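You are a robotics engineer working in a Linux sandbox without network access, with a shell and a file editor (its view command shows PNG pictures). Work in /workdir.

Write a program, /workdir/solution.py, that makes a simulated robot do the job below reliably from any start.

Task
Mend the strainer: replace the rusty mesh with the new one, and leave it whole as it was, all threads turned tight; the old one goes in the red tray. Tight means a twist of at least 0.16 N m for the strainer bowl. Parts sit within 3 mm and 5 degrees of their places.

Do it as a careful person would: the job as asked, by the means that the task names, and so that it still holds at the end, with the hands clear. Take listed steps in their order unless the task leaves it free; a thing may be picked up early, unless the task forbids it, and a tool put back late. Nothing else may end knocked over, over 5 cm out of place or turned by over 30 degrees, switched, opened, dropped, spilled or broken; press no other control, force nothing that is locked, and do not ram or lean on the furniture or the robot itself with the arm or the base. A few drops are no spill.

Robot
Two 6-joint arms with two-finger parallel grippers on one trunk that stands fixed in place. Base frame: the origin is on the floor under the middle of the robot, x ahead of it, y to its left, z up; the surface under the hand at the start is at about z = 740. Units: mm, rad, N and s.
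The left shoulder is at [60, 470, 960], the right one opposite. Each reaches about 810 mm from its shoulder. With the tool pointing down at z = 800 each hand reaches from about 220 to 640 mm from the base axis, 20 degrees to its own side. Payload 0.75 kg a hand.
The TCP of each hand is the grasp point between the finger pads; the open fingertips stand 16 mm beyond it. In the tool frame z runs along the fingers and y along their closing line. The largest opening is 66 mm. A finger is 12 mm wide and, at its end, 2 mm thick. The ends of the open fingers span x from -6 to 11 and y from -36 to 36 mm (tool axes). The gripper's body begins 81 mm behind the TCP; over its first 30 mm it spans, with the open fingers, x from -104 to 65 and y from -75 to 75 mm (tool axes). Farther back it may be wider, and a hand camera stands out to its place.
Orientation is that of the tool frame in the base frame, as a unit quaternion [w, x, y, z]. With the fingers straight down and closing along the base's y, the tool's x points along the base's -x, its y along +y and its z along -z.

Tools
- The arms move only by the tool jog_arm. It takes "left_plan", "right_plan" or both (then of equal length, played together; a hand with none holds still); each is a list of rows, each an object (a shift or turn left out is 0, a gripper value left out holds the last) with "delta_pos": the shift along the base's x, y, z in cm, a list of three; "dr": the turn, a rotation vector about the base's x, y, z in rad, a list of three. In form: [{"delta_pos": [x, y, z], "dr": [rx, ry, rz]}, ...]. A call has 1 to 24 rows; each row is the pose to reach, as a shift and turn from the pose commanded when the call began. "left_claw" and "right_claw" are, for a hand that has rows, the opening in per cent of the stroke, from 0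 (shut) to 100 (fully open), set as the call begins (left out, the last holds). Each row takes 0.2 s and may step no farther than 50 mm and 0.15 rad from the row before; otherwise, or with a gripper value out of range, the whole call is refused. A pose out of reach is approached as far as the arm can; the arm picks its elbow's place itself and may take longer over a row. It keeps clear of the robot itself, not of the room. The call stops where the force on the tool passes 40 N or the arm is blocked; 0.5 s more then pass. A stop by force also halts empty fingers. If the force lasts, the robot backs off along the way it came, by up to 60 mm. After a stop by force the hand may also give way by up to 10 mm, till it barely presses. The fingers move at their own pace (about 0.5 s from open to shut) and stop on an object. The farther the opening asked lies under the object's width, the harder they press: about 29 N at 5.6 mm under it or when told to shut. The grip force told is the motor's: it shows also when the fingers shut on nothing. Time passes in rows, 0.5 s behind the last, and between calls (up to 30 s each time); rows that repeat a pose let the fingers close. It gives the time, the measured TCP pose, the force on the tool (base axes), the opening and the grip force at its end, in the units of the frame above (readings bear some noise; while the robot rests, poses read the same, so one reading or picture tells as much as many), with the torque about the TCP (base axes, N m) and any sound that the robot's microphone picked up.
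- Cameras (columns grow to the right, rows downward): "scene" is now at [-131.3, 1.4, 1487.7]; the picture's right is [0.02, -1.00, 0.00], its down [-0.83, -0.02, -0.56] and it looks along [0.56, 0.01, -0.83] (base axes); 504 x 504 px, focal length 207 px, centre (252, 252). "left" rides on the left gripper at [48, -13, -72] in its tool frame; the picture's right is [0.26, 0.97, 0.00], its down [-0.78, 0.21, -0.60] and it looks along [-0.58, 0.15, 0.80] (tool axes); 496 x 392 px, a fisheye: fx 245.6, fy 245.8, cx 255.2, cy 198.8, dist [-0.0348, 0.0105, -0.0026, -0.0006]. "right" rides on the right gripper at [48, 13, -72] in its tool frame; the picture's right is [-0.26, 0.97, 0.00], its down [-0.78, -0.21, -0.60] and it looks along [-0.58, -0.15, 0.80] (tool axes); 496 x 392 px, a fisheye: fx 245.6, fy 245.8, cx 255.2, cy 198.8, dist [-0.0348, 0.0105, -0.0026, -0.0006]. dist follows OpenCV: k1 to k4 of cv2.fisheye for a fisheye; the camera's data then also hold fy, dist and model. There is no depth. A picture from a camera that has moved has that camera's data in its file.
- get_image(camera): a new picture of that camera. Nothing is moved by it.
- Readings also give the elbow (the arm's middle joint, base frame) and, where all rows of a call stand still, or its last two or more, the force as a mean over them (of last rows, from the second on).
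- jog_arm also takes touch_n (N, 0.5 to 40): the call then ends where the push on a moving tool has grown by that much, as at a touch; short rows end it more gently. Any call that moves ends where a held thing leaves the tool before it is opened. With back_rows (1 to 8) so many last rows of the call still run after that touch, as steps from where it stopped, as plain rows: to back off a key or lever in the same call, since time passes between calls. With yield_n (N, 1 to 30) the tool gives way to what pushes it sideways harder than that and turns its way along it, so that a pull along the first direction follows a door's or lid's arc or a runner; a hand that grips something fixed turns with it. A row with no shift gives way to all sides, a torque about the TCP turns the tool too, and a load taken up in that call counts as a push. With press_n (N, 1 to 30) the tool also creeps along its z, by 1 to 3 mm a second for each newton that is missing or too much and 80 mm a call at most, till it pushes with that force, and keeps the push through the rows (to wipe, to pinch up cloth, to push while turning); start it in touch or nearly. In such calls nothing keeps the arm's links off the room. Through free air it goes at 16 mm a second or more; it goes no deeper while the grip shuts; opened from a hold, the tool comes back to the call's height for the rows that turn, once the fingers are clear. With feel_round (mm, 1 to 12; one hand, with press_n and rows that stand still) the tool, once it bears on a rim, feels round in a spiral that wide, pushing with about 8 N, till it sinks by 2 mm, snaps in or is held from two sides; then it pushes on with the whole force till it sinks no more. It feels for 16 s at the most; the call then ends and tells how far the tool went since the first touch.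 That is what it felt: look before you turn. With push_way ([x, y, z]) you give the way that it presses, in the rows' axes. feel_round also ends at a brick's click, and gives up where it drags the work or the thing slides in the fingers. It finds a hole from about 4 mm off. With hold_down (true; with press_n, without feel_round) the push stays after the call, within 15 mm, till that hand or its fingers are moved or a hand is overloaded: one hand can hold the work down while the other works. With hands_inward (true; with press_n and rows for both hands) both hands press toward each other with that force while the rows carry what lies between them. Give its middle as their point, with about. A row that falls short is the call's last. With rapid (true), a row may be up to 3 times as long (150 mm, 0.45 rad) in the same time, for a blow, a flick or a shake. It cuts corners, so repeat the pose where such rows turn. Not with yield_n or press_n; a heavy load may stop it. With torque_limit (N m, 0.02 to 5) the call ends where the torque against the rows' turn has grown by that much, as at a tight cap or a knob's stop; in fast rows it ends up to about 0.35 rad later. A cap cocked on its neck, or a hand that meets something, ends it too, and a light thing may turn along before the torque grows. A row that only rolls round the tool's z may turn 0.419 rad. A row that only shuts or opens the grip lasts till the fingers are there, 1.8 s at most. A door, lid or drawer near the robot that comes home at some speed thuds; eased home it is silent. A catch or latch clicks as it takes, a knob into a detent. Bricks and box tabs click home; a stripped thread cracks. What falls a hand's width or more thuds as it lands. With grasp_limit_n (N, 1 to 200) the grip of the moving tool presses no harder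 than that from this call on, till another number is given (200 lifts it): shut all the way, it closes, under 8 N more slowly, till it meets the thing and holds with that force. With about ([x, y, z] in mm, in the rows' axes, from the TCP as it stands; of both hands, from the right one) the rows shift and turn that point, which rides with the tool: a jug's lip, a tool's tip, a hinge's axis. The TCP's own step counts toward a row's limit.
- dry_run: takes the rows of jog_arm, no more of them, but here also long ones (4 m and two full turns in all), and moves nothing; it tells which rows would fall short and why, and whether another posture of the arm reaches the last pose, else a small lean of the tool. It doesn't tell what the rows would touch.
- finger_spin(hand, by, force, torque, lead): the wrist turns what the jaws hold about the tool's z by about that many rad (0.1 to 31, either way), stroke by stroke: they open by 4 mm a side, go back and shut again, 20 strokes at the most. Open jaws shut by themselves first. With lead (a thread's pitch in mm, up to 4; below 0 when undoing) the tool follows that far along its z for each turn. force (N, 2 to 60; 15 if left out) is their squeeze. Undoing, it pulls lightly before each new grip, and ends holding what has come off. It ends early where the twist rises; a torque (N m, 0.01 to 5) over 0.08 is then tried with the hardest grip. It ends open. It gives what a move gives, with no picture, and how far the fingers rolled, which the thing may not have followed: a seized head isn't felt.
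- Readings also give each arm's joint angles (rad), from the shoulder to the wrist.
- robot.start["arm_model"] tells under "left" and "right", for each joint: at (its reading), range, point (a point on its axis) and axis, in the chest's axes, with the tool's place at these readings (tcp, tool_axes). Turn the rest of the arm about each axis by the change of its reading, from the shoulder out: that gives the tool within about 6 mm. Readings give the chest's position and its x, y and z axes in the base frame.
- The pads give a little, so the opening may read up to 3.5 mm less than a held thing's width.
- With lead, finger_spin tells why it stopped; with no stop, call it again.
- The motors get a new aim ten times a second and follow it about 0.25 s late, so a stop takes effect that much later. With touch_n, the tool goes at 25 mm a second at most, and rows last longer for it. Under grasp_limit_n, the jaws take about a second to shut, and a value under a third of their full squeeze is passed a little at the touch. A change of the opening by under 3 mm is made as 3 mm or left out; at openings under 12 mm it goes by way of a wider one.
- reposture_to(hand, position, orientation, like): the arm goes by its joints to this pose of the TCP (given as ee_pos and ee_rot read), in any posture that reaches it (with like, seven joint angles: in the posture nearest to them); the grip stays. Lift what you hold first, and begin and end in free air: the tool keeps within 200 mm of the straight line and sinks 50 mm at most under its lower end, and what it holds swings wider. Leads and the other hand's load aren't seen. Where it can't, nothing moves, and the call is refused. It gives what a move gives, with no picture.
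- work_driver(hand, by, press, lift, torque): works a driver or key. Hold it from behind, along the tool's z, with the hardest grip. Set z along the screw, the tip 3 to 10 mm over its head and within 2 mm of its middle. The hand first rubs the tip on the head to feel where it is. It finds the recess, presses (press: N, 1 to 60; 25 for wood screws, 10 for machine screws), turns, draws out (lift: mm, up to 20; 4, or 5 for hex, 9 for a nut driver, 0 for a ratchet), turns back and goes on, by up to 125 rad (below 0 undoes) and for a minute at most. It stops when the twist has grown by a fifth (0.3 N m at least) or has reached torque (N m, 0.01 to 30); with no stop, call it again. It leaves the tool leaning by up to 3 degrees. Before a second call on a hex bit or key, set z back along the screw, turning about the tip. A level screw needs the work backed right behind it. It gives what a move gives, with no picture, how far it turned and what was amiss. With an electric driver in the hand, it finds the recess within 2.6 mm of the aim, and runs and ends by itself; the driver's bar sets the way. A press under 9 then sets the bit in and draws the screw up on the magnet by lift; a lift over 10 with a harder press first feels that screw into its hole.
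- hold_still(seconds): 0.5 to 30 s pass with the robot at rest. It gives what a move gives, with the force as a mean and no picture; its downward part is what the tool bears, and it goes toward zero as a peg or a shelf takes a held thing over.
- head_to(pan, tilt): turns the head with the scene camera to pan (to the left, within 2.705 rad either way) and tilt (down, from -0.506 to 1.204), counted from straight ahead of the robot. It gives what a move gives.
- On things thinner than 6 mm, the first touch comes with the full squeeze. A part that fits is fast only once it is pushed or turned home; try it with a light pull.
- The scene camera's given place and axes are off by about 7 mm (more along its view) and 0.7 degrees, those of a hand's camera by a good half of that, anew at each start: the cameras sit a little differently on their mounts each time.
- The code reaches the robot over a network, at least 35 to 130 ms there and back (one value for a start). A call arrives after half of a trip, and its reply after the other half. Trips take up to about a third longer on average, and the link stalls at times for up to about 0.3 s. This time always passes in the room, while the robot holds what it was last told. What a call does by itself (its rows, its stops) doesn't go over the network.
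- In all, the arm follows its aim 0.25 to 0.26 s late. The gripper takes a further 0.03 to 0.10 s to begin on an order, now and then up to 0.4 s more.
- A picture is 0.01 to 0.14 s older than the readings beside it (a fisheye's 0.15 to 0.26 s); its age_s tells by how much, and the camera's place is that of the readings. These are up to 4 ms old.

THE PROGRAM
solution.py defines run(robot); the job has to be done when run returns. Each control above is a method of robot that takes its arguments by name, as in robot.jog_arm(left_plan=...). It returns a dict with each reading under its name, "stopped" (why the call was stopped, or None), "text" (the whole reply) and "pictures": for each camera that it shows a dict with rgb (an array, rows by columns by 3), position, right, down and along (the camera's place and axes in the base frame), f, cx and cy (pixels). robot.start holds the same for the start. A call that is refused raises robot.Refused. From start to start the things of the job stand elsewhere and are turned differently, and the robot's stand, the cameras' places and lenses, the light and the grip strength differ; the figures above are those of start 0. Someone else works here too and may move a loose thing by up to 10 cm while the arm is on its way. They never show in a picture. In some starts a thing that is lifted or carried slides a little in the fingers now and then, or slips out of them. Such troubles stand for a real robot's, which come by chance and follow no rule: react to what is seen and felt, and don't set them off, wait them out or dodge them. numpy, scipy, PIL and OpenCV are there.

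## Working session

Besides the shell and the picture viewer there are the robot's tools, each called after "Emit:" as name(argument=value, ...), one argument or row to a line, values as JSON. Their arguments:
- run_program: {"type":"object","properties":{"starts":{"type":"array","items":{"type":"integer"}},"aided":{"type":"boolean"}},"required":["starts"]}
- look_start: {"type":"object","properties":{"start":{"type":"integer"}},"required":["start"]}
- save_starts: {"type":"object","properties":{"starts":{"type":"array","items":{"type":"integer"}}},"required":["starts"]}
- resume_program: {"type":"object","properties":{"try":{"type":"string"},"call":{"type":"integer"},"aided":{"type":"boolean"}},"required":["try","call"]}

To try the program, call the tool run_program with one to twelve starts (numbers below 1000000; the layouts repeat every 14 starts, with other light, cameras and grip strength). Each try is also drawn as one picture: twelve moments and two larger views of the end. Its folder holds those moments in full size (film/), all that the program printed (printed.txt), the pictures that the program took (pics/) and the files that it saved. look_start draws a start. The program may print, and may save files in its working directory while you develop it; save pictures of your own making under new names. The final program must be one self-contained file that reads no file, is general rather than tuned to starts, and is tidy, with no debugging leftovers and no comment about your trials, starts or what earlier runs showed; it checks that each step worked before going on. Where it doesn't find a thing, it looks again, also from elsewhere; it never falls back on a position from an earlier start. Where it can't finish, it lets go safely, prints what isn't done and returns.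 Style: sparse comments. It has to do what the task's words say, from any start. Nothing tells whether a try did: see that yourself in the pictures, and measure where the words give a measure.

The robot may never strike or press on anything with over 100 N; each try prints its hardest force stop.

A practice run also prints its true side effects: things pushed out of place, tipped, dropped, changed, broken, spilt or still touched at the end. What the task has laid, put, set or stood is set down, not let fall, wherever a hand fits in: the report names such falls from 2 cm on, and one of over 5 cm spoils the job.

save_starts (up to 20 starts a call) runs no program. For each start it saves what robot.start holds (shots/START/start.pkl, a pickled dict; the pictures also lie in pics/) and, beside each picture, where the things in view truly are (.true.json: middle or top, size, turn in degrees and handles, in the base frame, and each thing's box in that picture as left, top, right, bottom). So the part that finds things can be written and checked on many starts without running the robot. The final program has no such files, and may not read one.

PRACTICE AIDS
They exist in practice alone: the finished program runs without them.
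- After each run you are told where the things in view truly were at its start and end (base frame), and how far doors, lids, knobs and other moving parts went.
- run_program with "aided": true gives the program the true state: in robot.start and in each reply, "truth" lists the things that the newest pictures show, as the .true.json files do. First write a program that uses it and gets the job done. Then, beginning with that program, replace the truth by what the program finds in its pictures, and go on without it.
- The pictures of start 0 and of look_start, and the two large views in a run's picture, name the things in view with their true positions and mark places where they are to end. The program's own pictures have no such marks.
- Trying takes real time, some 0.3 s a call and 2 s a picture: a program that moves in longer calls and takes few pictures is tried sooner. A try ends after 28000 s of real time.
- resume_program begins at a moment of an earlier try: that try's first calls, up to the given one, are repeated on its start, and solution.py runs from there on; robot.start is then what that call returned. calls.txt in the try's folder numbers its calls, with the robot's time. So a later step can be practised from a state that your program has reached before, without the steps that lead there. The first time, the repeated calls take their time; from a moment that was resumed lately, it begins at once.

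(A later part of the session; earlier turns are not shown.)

```bash
cd /workdir && cat src/60_hands.py
```

```text
# ---------------------------------------------------------------- picking and placing

GRIPS = sorted((0.6 * abs(tilt - 0.28) + 0.2 * abs(swing), tilt, swing)
               for tilt in (-0.5, -0.25, *np.arange(0, 0.78, 0.07)) for swing in (0, 0.5, -0.5, 1, -1, 1.5, -1.5))
STEEPEST, LEAN = 0.78, 0.62
BACKWARD = math.sin(STEEPEST + 0.08)


class Handler(Bench):
    """Picking parts up, standing them upright and setting them down."""

    def grip_pose(self, arm, part, T, tilt, swing=0.0):
        point = apply(T, (part.hold + 5 * abs(math.sin(tilt))) * Z)
        return hand_pose(point, arm.outward(point) + swing, tilt, T[:3, 2])

    def best_grip(self, arm, part, place, later, routed=False):
        """How well (above 0 if at all) the arm takes the part at place and holds it at later places; tilt; swing."""
        best = (-99, -99, 0.0, 0.0)
        for cost, tilt, swing in GRIPS:
            if 1 - cost < best[0]:
                break
            G = self.grip_pose(arm, part, pose(place), tilt, swing)
            gap = self.hands_apart(G) / 2.5 if part in self.stack else self.clearance(G, part)
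            worth = min(arm.comfort(G), (gap - 4) / 16)
            if worth - cost > best[0]:
                poses = [self.grip_pose(arm, part, pose(p), tilt) for p in later]
                worth = min(worth, *map(arm.comfort, poses + [shifted(G, 60 * Z)] * (part not in self.stack)))
            if worth - cost > best[0] and (not routed or worth < 0 or self.way(arm, G)):
                best = worth - cost, worth, tilt, swing
        return best[1:]

    def head_places(self, part):
        return [apply(self.H, z * Z) for z in (part.seat, part.clear + 15)]

    def handiness(self, part, place):
        """How well the right hand can take the part from there to the head: above 0 if at all."""
        worth, tilt, _ = self.best_grip(self.right, part, place, self.head_places(part))
        return min(worth - 0.2, (0.6 - tilt) / 0.3, 1 + 5 * tilt)

    def places(self, part, arm, margin, anywhere=False):
        """Bare places for a part, in the arm's reach and apart from the others: the handy ones, or those first."""
        points = self.ground.points[::4, ::4].reshape(-1, 3)
        room, depth = (grid[::4, ::4].ravel() for grid in (self.ground.room, self.ground.depth))
        room = np.min([room] + [apart(points, place) - radius for place, radius, _ in self.obstacles(part)], 0)
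        room -= max(part.radius, part.height / 2 * self.lays(arm))
        fit = (room > margin) & (depth > 85) & self.ground.open_at(points)
        fit &= np.abs(apart(points, arm.shoulder) - 470) < 210
        for other in self.loose_parts(part):
            berth = 63 + margin * (1 if other.upright else 5)
            fit &= apart(points, other.middle) > berth + part.radius + other.radius
        for place in part.shunned:
            fit &= apart(points, place) > 50
        stretch = np.maximum(apart(points, self.right.shoulder) - 590, 0)
        cost = apart(points, self.H[:3, 3]) - 4 * np.minimum(room, 60) + 3 * stretch
        found = [k for k in np.argsort(cost) if fit[k]]
        handy = np.zeros(len(points))
        handy[found[:120]] = [self.handiness(part, points[k]) for k in found[:120]]
        cost += 1e3 * (handy < 0.2) - 300 * np.minimum(handy, 0.8)
        return [points[k] for k in sorted(found, key=cost.__getitem__) if anywhere or handy[k] >= 0.2]

    def align(self, arm, goal, tolerance, point=TIP, tries=3, upward=2.5):
        """Look and move until the hand is at the pose that goal makes of a picture."""
        for k in range(tries + 1):
            G = goal(arm.look())
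            miss = arm.miss(G, point)
            twist = np.linalg.norm(turn_of(G[:3, :3] @ arm.tool[:3, :3].T))
            note("align", miss, twist * 57.3)
            there = flat(miss) < tolerance and abs(miss[2]) < max(upward, tolerance) and twist < 0.02 * tolerance
            if there or k == tries:
                return G
            tolerance += 0.12 * (k > 1)
            if flat(miss) > 25:
                self.travel(arm, G)
            else:
                arm.move(G)

    def hover(self, arm, part, grip):
        """Bring the open fingers over a part; grip gives the tool's pose for a pose of the part."""
        if part in self.stack:
            part.T = self.H @ pose(part.level * Z)
        arm.grip(part.span + 24)
        top = part.T[2, 3] + (part.height if part.upright else part.radius)
        above = top + 22 - apply(grip(part.T), TIP)[2]
        self.travel(arm, arm.in_reach(shifted(grip(part.T), (above + 8) * Z)))
        self.align(arm, lambda view: arm.in_reach(shifted(grip(self.see_part(view, part)), above * Z)), 3.5, upward=12)

    def pick(self, arm, part, grip):
        try:
            self.hover(arm, part, grip)
            arm.move(grip(part.T))
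            self.align(arm, lambda view: grip(self.see_part(view, part)), 1.2, upward=1.5, tries=16)
            if not arm.close_on(part.span):
                raise Trouble(f"the fingers missed the {part.name}")
        except Trouble:
            if part in self.stack:
                self.head_lost = True
            else:
                part.doubt()
            raise
        arm.held, arm.grasp, part.failures = part, inverse(arm.tool) @ part.T, []
        view = arm.look()
        self.see_held(arm, view)
        return view

    def pick_upright(self, arm, part, later):
        """Take a standing part with a grip that also serves at the later places."""
        place = apply(self.H, part.level * Z) if part in self.stack else part.T[:3, 3]
        _, tilt, swing = self.best_grip(arm, part, place, later, routed=True)
        note("grip", part.name, _, tilt, swing)
        return self.pick(arm, part, lambda T: self.grip_pose(arm, part, T, tilt, swing))

    def rise(self, arm, by):
        arm.move(arm.in_reach(shifted(arm.tool, by * Z)), step=15)

    def release(self, arm):
        part = arm.held
        part.T = arm.tool @ arm.grasp
        arm.relax()
        arm.grip(arm.span + 20)
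        arm.held = None
        self.rise(arm, part.T[2, 3] + part.height + 22 - apply(arm.tool, TIP)[2])

    def holding_at(self, arm, place, axis=Z, swing=0.0):
        """The tool's pose that has the held part's foot at place, the hand swung that far from facing outward.

        The part stands along axis, or as nearly so as the hand can tilt; where that is too little, it lies.
        """
        yaw, tilt = arm.outward(place) + swing, math.acos(-arm.grasp[2, 2])
        if tilt < STEEPEST + 0.08:
            G = aligned(arm.tool @ arm.grasp, axis) @ inverse(arm.grasp)
            R = turn(wrap(yaw - facing(G)) * axis) @ G[:3, :3]
        elif arm.grasp[0, 2] > BACKWARD:
            R = attitude(yaw, min(STEEPEST, arm.held.lying_pitch - tilt))
        else:
            R = attitude(yaw, min(STEEPEST, tilt - arm.held.lying_pitch * self.lays(arm)))
        return pose(place - R @ arm.grasp[:3, 3], R)

    def lays(self, arm):
        """Whether the held part is too far from upright in the fingers to be stood up."""
        return arm.held is not None and (arm.grasp[0, 2] > BACKWARD
                                         or math.acos(-arm.grasp[2, 2]) > arm.held.lying_pitch - 0.3)

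    def resting_at(self, arm, place, swing):
        """The tool's pose that has the held part's middle over place and its lowest point as high."""
        G = self.holding_at(arm, place, swing=swing)
        axis = (G @ arm.grasp)[:3, 2]
        lowest = min(z * axis[2] - r * flat(axis) for r, z in arm.held.shape.rims)
        return shifted(G, -at_height(axis * arm.held.height / 2, lowest))

    def set_down(self, arm, place, swing):
        """Lower the held part until it lags behind its aim, with the hand or by sliding up in it, and let go."""
        part, lag = arm.held, 0.0

        def holding(height):
            return self.resting_at(arm, place + height * Z, swing)

        self.travel(arm, holding(35))
        self.see_held(arm, arm.look())
        for height in (18, 9, *range(0, -25, -3)):
            arm.move(holding(height), step=5, free=False)
            if height < -6:
                self.see_held(arm, arm.look())
            before, lag = lag, -arm.miss(holding(height), arm.grasp[:3, 3])[2]
            note("down", height, lag)
            if lag > max(2.5, before + 1):
                if height + lag > 8:
                    self.see_held(arm, arm.look())
                if -arm.miss(holding(0), arm.grasp[:3, 3])[2] < 8 + 4 * (lag > 6):
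                    laid = self.lays(arm)
                    self.release(arm)
                    if not laid:
                        part.T = pose(place) @ pose(R=aligned(part.T)[:3, :3])
                    return self.see_part(arm.look(), part)
                if lag > 12:
                    break
        part.shunned.append(place)
        raise Trouble(f"the {part.name} did not touch down")

    def fallen_grip(self, part, T, lean, roll=0.0, bank=0.0):
        """The tool's pose for taking a fallen part at T: leaning over its top, rolled, and banked about its axis."""
        along = T[:3, 2] if flat(T[:3, 2]) > 0.5 else T[:3, 0]
        G = hand_pose(apply(T, part.waist[0] * Z), bearing(along) + roll, -lean, tip=TIP - (3.5 if bank else 7) * Z)
        return T @ pose(R=turn(bank * Z)) @ inverse(T) @ G

    def ease(self, arm, part, G):
        """Above 0 where the arm can take a fallen part with the tool at G."""
        tips = apply(G, TIP + np.outer([-1, 1], (part.waist[1] / 2 + 13) * Y))
        return min(arm.comfort(G), arm.comfort(shifted(G, 45 * Z)), self.clearance(G, part) / 10,
                   (tips[:, 2].min() - TABLE + 4) / 8)

    def choose(self, arm, places, gap, to_erect=False):
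        """The first of the places at which the arm can set the held part down with ease, and the hand's swing there.

        With to_erect, the part is to lie there so that a hand can stand it up next.
        """
        part = arm.held
        swings = (0.9, -0.9, 2.2, -2.2, 1.6, -1.6, 0) if self.lays(arm) else (0, 0.7, -0.7, 1.2, -1.2)
        for count, least, then in (15, 0.75, 0.55), (None, 0.75, 0.55), (None, 0.3, 0.2), (None, 0.1, 0.1):
            for swing, place in itertools.product(swings, places[:count]):
                G = self.resting_at(arm, place, swing)
                if to_erect and all(self.ease(hand, part, self.fallen_grip(part, G @ arm.grasp, LEAN)) < then
                                    for hand in self.arms):
                    continue
                if (all(arm.comfort(shifted(G, up * Z)) > least for up in (-6, 35, 70))
                        and self.clearance(G, part) > gap and self.way(arm, shifted(G, -20 * Z))):
                    note("park", place, swing, least, to_erect)
                    return place, swing
        raise Trouble(f"there is no room to put the {part.name} down")

    def park(self, arm):
        """Set the held part down on a bare, handy place; on a cramped or unhandy one if need be."""
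        lays = self.lays(arm)
        demands = [(22, 12), (0, 8), (-20, 8)] if lays else [(22, 12), (0, 8)]

        def choice():
            for margin, gap in demands:
                with contextlib.suppress(Trouble):
                    return self.choose(arm, self.places(arm.held, arm, margin, anywhere=lays), gap, to_erect=lays)
            return self.choose(arm, self.places(arm.held, arm, demands[-1][0], anywhere=True), 4)

        self.set_down(arm, *choice())

    def erect(self, part):
        """Take a fallen part with the hand leaning over its top, and stand it up; False if no hand can get at it.

        A part that does not allow that is taken in some other way and laid down so that it does.
        """
        ways = [part.T]
        if part.shape is TUBE:
            ways += [part.T @ pose(part.height * Z, turn(math.pi * X))]
        elif part.T[2, 2] < -0.9:
            ways += [part.T @ pose(R=turn(k * math.pi / 4 * Z)) for k in range(1, 8)]

        def merit(T, arm, lean, roll, bank):
            G = self.fallen_grip(part, T, lean, roll, bank)
            ease, twist = self.ease(arm, part, G), abs(wrap(facing(G) - arm.outward(part.middle)))
            gain = 0.6 if lean == LEAN else -0.2 * abs(lean)
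            return (ease > 0.1) * (1 + ease + gain - 0.7 * abs(bank) - 0.05 * twist)

        options = [(T, arm, lean, roll, bank) for T in ways for arm in self.arms
                   for lean, roll in ((LEAN, 0), (0, 0), (0, math.pi), (0.3, 0), (-0.3, 0), (-0.6, 0), (-0.6, math.pi))
                   for bank in (0, 0.28, -0.28, 0.55, -0.55)]
        for T, arm, *style in sorted(options, key=lambda option: -merit(*option)):
            if merit(T, arm, *style) > 0 and self.way(arm, self.fallen_grip(part, T, *style)):
                note("erect", part.name, arm.side, merit(T, arm, *style), style)
                part.T = T
                self.pick(arm, part, lambda T: self.fallen_grip(part, T, *style))
                self.rise(arm, 40)
                self.park(arm)
                return True
        return False

    def shift(self, part):
        """Carry a standing part to a handy place; False if neither hand can."""
        here, options = part.T[:3, 3], []
        for arm in self.arms:
            for place in self.places(part, arm, 0)[:8] if flat(here - arm.shoulder) < 760 else []:
                options.append((self.best_grip(arm, part, here, [place], routed=True)[0], arm, place))
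        worth, arm, place = max(options, key=lambda option: min(option[0], 0.75), default=(0, None, None))
        note("shift", part.name, worth, arm and arm.side)
        if worth > 0:
            self.pick_upright(arm, part, [place])
            self.rise(arm, 30)
            self.park(arm)
        return worth > 0

    def bring_near(self, part):
        """Stand the part on a handy place, or else move its nearest neighbour that can be moved; False if none can."""
        others = [other for other in self.loose_parts(part) if other is not self.old]
        for one in [part] + sorted(others, key=lambda other: flat(other.middle - part.middle)):
            if one is not part:
                one.shunned.append(one.middle)
            if self.shift(one) if one.upright else self.erect(one):
                return True
        return False

    def make_handy(self, part):
        def handy(least):
            return part.upright and self.handiness(part, part.T[:3, 3]) >= least

        if part.T is None:
            self.locate(part)
        for k in range(5):
            if handy(-0.04 * k) or not self.bring_near(part):
                break
        if not handy(-0.2):
            part.doubt()
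            raise Trouble(f"the {part.name} cannot be brought within the right hand's reach")
```

```bash
cd /workdir && cat src/30_shapes.py; cat tools/v4.py; cat tools/v6.py
```

```text
# ---------------------------------------------------------------- the things (mm, from each one's foot)

def rectangle(a, b, z, x=0.0):
    return np.array([[x + a, b, z], [x - a, b, z], [x - a, -b, z], [x + a, -b, z]], float)


def octagon(r, z):
    return np.array([r * heading(k * math.pi / 4) + z * Z for k in range(8)])


def box(low, high):
    return np.array(low, float), np.array(high, float)


def on_axis(z0, z1):
    return np.outer(np.linspace(z0, z1, 8), Z)


def standing(period=0.0):
    """Poses upright on the table, through one period of the thing's turn."""
    return [pose(TABLE * Z, turn(yaw * Z)) for yaw in np.arange(0, period + 0.01, 0.2)]


def upended(height):
    return [pose((TABLE + height) * Z, turn(math.pi * X))]


def lying(radius, pitch=0.0, period=2 * math.pi):
    """Poses on its side, with the thing's x pointing up."""
    return [pose((TABLE + radius) * Z, turn(yaw * Z) @ turn((pitch - math.pi / 2) * Y))
            for yaw in np.arange(0, period, math.pi / 8)]


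class Thing:
    """marks: points that show its tint; rests: the ways in which it can rest on the table."""

    def __init__(self, name, shape, tint, marks, rests, radius, height, turns=(0.0,), spin=1e-3):
        self.name, self.shape, self.tint, self.marks, self.rests = name, shape, tint, marks, rests
        self.radius, self.height, self.turns, self.spin = radius, height, turns, spin
        self.T = None


class Part(Thing):
    """A part of the strainer.

    seat, loose, entry, clear: its foot's height on the head when home, when only set on,
    where it begins to fit, and when free.
    level: that height now, while it is on the head.
    hold: the height on it that the fingertips reach down to; width: its width there.
    waist: the height and width at which it is taken when it has fallen over.
    """

    def __init__(self, *thing, seat, loose, entry, clear, hold, width, waist, snaps=False, **options):
        super().__init__(*thing, **options)
        self.seat, self.loose, self.entry, self.clear = seat, loose, entry, clear
        self.level, self.hold, self.width, self.waist, self.snaps = seat, hold, width, waist, snaps
        self.lying_pitch = math.acos(self.rests[-1][2, 2])
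        self.lost = self.stuck = False
        self.failures, self.shunned = [], []

    def doubt(self):
        """Have the part looked for anew; a place where it twice could not be taken is then passed over."""
        self.lost = True
        self.failures.append(self.middle)

    @property
    def upright(self):
        return self.T[2, 2] > 0.9

    @property
    def span(self):
        return self.width if self.upright else self.waist[1]

    @property
    def middle(self):
        return apply(self.T, self.height / 2 * Z)


PLATE, SEAT = 16.0, 58.0
BODY = Shape(rims=[(31, SEAT), (31, 24.5)], walls=[(31, 24.5, SEAT)],
             rings=[rectangle(84.6, 59.5, PLATE), rectangle(85, 60, 0),
                    rectangle(6.1, 21, 51, 46.7), rectangle(6.1, 21, 51, -46.7)],
             boxes=[box((-84.6, -59.5, 0), (84.6, 59.5, PLATE)), box((-58, -9, 28), (58, 9, 46)),
                    box((56, -13, 24), (75, 13, 50)), box((-75, -13, 24), (-56, 13, 50)),
                    box((40.6, -21, 0), (52.8, 21, 51)), box((-52.8, -21, 0), (-40.6, 21, 51))])
BARE = BODY.carrying(Shape(rims=[(20.8, SEAT), (20.1, 67), (11, 68.3), (3.96, 119)],
                           walls=[(11, SEAT, 68.3), (3.96, 68.3, 119)], glass=[(20.1, SEAT, 67)]))
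TUBE = Shape(rims=[(15, 52.3), (11.55, 52.3), (15, 0)], walls=[(14.4, 0, 52.3)])
HAT = Shape(rims=[(15.05, 4.2), (15.05, 0), (4.2, 0), (8.7, 4.2), (8.3, 17)],
            walls=[(15.05, 0, 4.2), (8.7, 4.2, 16)])
JAR = Shape(rims=[(25, 74.3), (25, 12), (25, 0)], walls=[(15, 79.4, 93), (22.5, 0.5, 73)], glass=[(25, 0, 74.3)],
            rings=[octagon(16.3, 93), octagon(16.3, 79.4)])
SLEEVE = Shape(rims=[(29, 0), (29, 97.5), (27, 101), (10.4, 101), (10.3, 116)],
               walls=[(29, 0, 97.5), (10.4, 101, 115)], boxes=[box((-19, -19, 90), (19, 19, 101))])
DISH = Shape(rings=[rectangle(65, 55, 30), rectangle(61, 51, 30)])


def mesh(name):
    return Part(name, TUBE, anything, on_axis(10, 52), standing() + lying(15, period=math.pi), 15, 52.3,
                seat=SEAT, loose=SEAT, entry=68.3, clear=119, hold=32.6, width=28.8, waist=(38, 28.8))


def keeper():
    return Part("keeper", HAT, red_speck, on_axis(3, 14), standing() + upended(17) + lying(13.5, -0.47), 15, 17,
                seat=110.3, loose=111.3, entry=119, clear=119, hold=7.3, width=16.8, waist=(2, 29), snaps=True)


def bowl():
    return Part("bowl", JAR, anything, on_axis(10, 90), standing(0.7) + lying(25), 25, 93, turns=(-0.26, 0, 0.26),
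                spin=0.15, seat=SEAT, loose=64.5, entry=67, clear=128, hold=48.6, width=48.8, waist=(54, 48.8))


def cover():
    return Part("cover", SLEEVE, blue, np.r_[on_axis(20, 95), octagon(18, 101)], standing() + lying(29), 29, 116,
                seat=SEAT, loose=59, entry=132.3, clear=151, hold=104.6, width=20.4, waist=(111, 20.4), snaps=True)


def tray():
    return Thing("tray", DISH, red, np.r_[rectangle(45, 35, 18), rectangle(25, 20, 18)], standing(math.pi),
                 85, 30, spin=0.15)


def head(stack):
    """The head as it looks with these parts on it."""
    shape, top, tint, marks = BARE, 119, anything, on_axis(30, 90)
    for part in stack:
        top = max(top, part.level + part.height)
        if part.shape is SLEEVE:
            shape, tint, marks = BODY.carrying(SLEEVE, part.level), blue, part.marks + SEAT * Z
        elif part.shape is JAR:
            shape = BODY.carrying(Shape(JAR.rims[:1], JAR.walls, JAR.glass), part.level)
        else:
            shape = shape.carrying(part.shape, part.level)
    return Thing("head", shape, tint, marks, standing(math.pi), 104, top, spin=0.1)
"""pictures with the program's beliefs drawn: head (green), held (red). usage: v4.py run zoom idx..."""
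import sys,time; sys.path.insert(0,'/workdir/tools')
from dl import *; from lib import mont,label,dots
from v2 import view_of
import solution as S
def parts(): return {p.name:p for p in (S.cover(),S.bowl(),S.keeper(),S.mesh('rusty mesh'),S.mesh('new mesh'))}
def after(L,i):
    for n,r in L[i+1:]:
        if '_arm' in r: return r['_arm']
if __name__=='__main__':
    L=load(sys.argv[1]); z=float(sys.argv[2]); ims=[]; P=parts()
    for i in map(int,sys.argv[3:]):
        v,p,a=view_of(L[i][1]); b=after(L,i) or a
        im=cv2.resize(p['rgb'],None,fx=z,fy=z,interpolation=cv2.INTER_CUBIC)
        if not __import__('os').environ.get('RAW'):
            dots(im,v.outline(S.head([P[n] for n in a['stack']]).shape,b['H'])[1],(0,255,0),z,.6)
            if a['held'] and b['grasp'] is not None: dots(im,v.outline(P[a['held']].shape,a['tool']@b['grasp'])[1],(255,0,0),z,.6)
        c=v.project(S.apply(a['tool'],[3,0,30]))*z; x=int(np.clip(c[0]-248,0,im.shape[1]-496)); y=int(np.clip(c[1]-260,0,im.shape[0]-392))
        ims.append(label(im[y:y+392,x:x+496].copy(),i))
    mont(ims,3 if len(ims) in (3,5,6,9) else min(4,len(ims)))
import sys,glob,cv2,numpy as np
run,a,b=sys.argv[1],int(sys.argv[2]),int(sys.argv[3])
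calls=[l.split() for l in open(f'/workdir/runs/{run}/calls.txt')]
gets=[int(c[0]) for c in calls if c[3]=='get_image']
pics=sorted(p for p in glob.glob(f'/workdir/runs/{run}/pics/*.png') if '/000_' not in p)
assert len(gets)==len(pics),(len(gets),len(pics))
ims=[]
for g,p in zip(gets,pics):
    if a<=g<=b:
        im=cv2.resize(cv2.imread(p),(496,392)); cv2.putText(im,str(g),(5,20),0,.7,(0,255,255),2); ims.append(im)
while len(ims)%3: ims.append(ims[0]*0)
cv2.imwrite('/tmp/v.png',np.vstack([np.hstack(ims[k:k+3]) for k in range(0,len(ims),3)]))
print(' '.join(f"{c[0]}:{c[1]}{'*'*(c[3]=='get_image')}" for c in calls if a<=int(c[0])<=b))
```

```bash
cd /workdir && python3 tools/v6.py 061_start401 417 446
```

```text
417:599.2* 418:600.1 419:601.2 420:601.3* 421:603.6 422:609.7 423:611.6 424:611.7* 425:614.4 426:615.8 427:617.1 428:618.3 429:619.6 430:620.4 431:621.5 432:623.8 433:623.9* 434:625.1 435:627.3 436:628.2 437:631.4 438:631.4* 439:632.6 440:634.9 441:635.0* 442:637.1 443:638.8 444:638.9* 445:641.3 446:645.7
```

View /tmp/v.png

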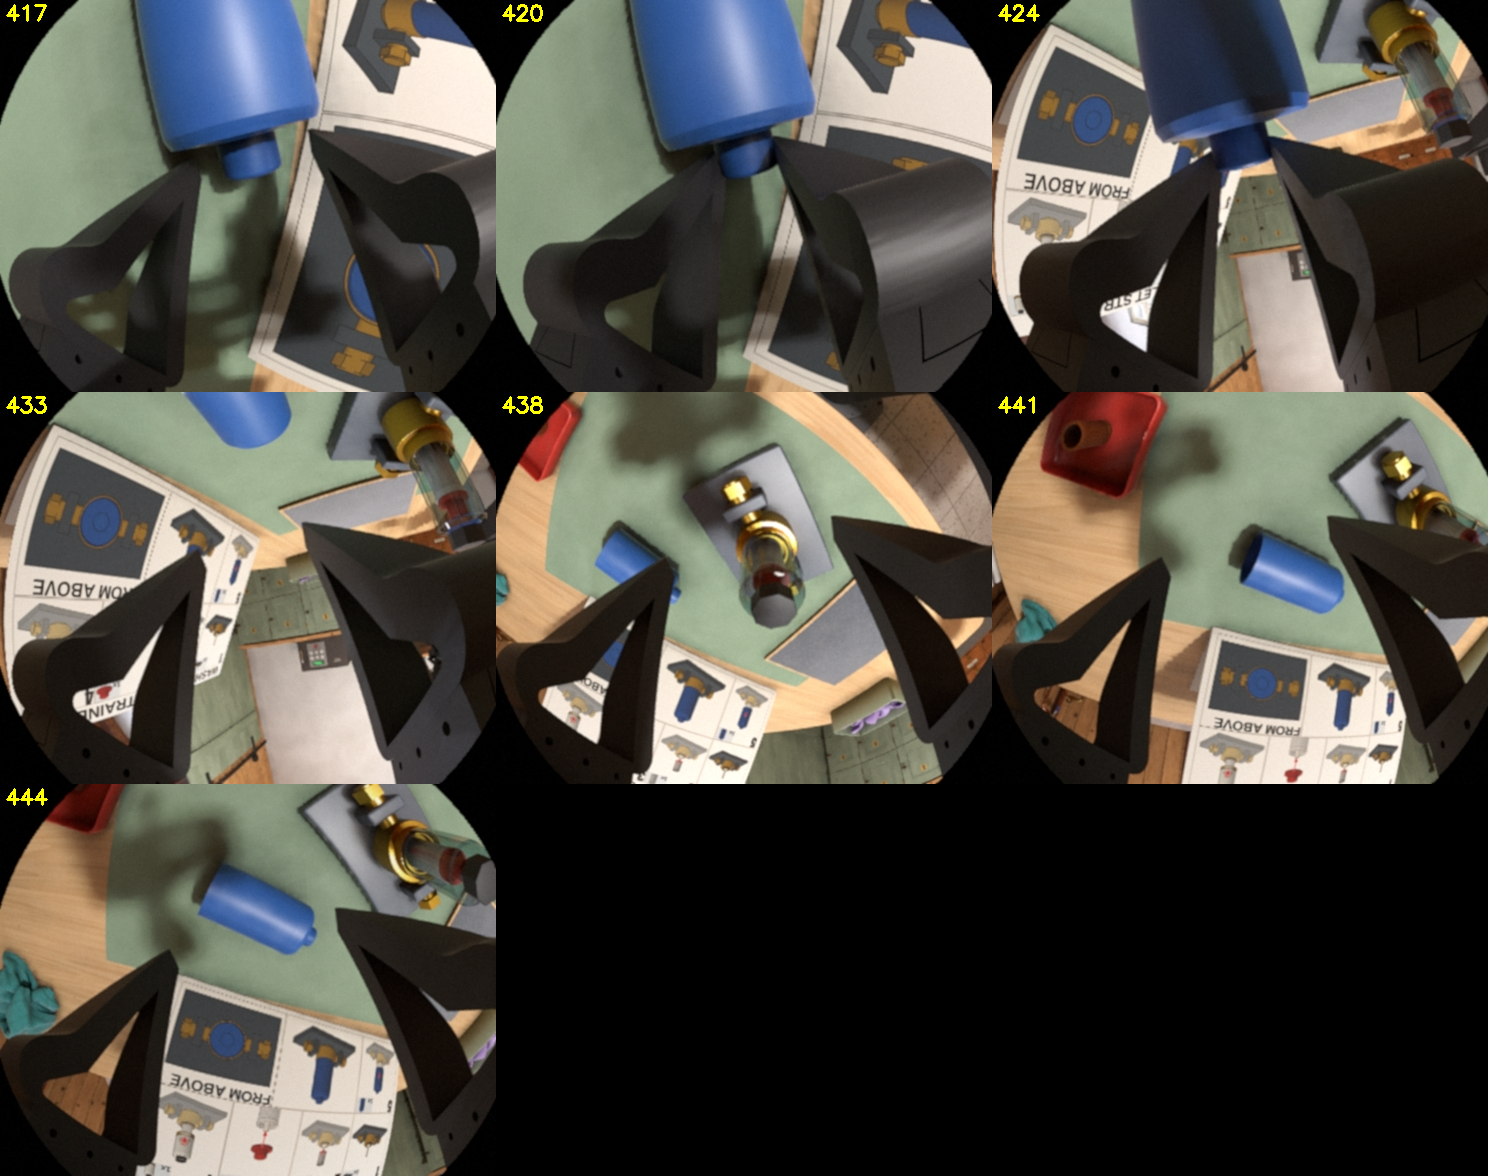

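```bash
cd /workdir && OMP_NUM_THREADS=1 python3 - <<'E'
import sys,glob,cv2,numpy as np
run='061_start401'
calls=[l.split() for l in open(f'/workdir/runs/{run}/calls.txt')]
gets=[int(c[0]) for c in calls if c[3]=='get_image']
pics=sorted(p for p in glob.glob(f'/workdir/runs/{run}/pics/*.png') if '/000_' not in p)
ims=[]
for g,p in zip(gets,pics):
    if g in (447,449,455,496,503,511,514,516,532):
        im=cv2.resize(cv2.imread(p),(496,392)); cv2.putText(im,str(g),(5,20),0,.7,(0,255,255),2); ims.append(im)
cv2.imwrite('/tmp/v.png',np.vstack([np.hstack(ims[k:k+3]) for k in range(0,len(ims),3)]))
E
```

```text
(no output)
```

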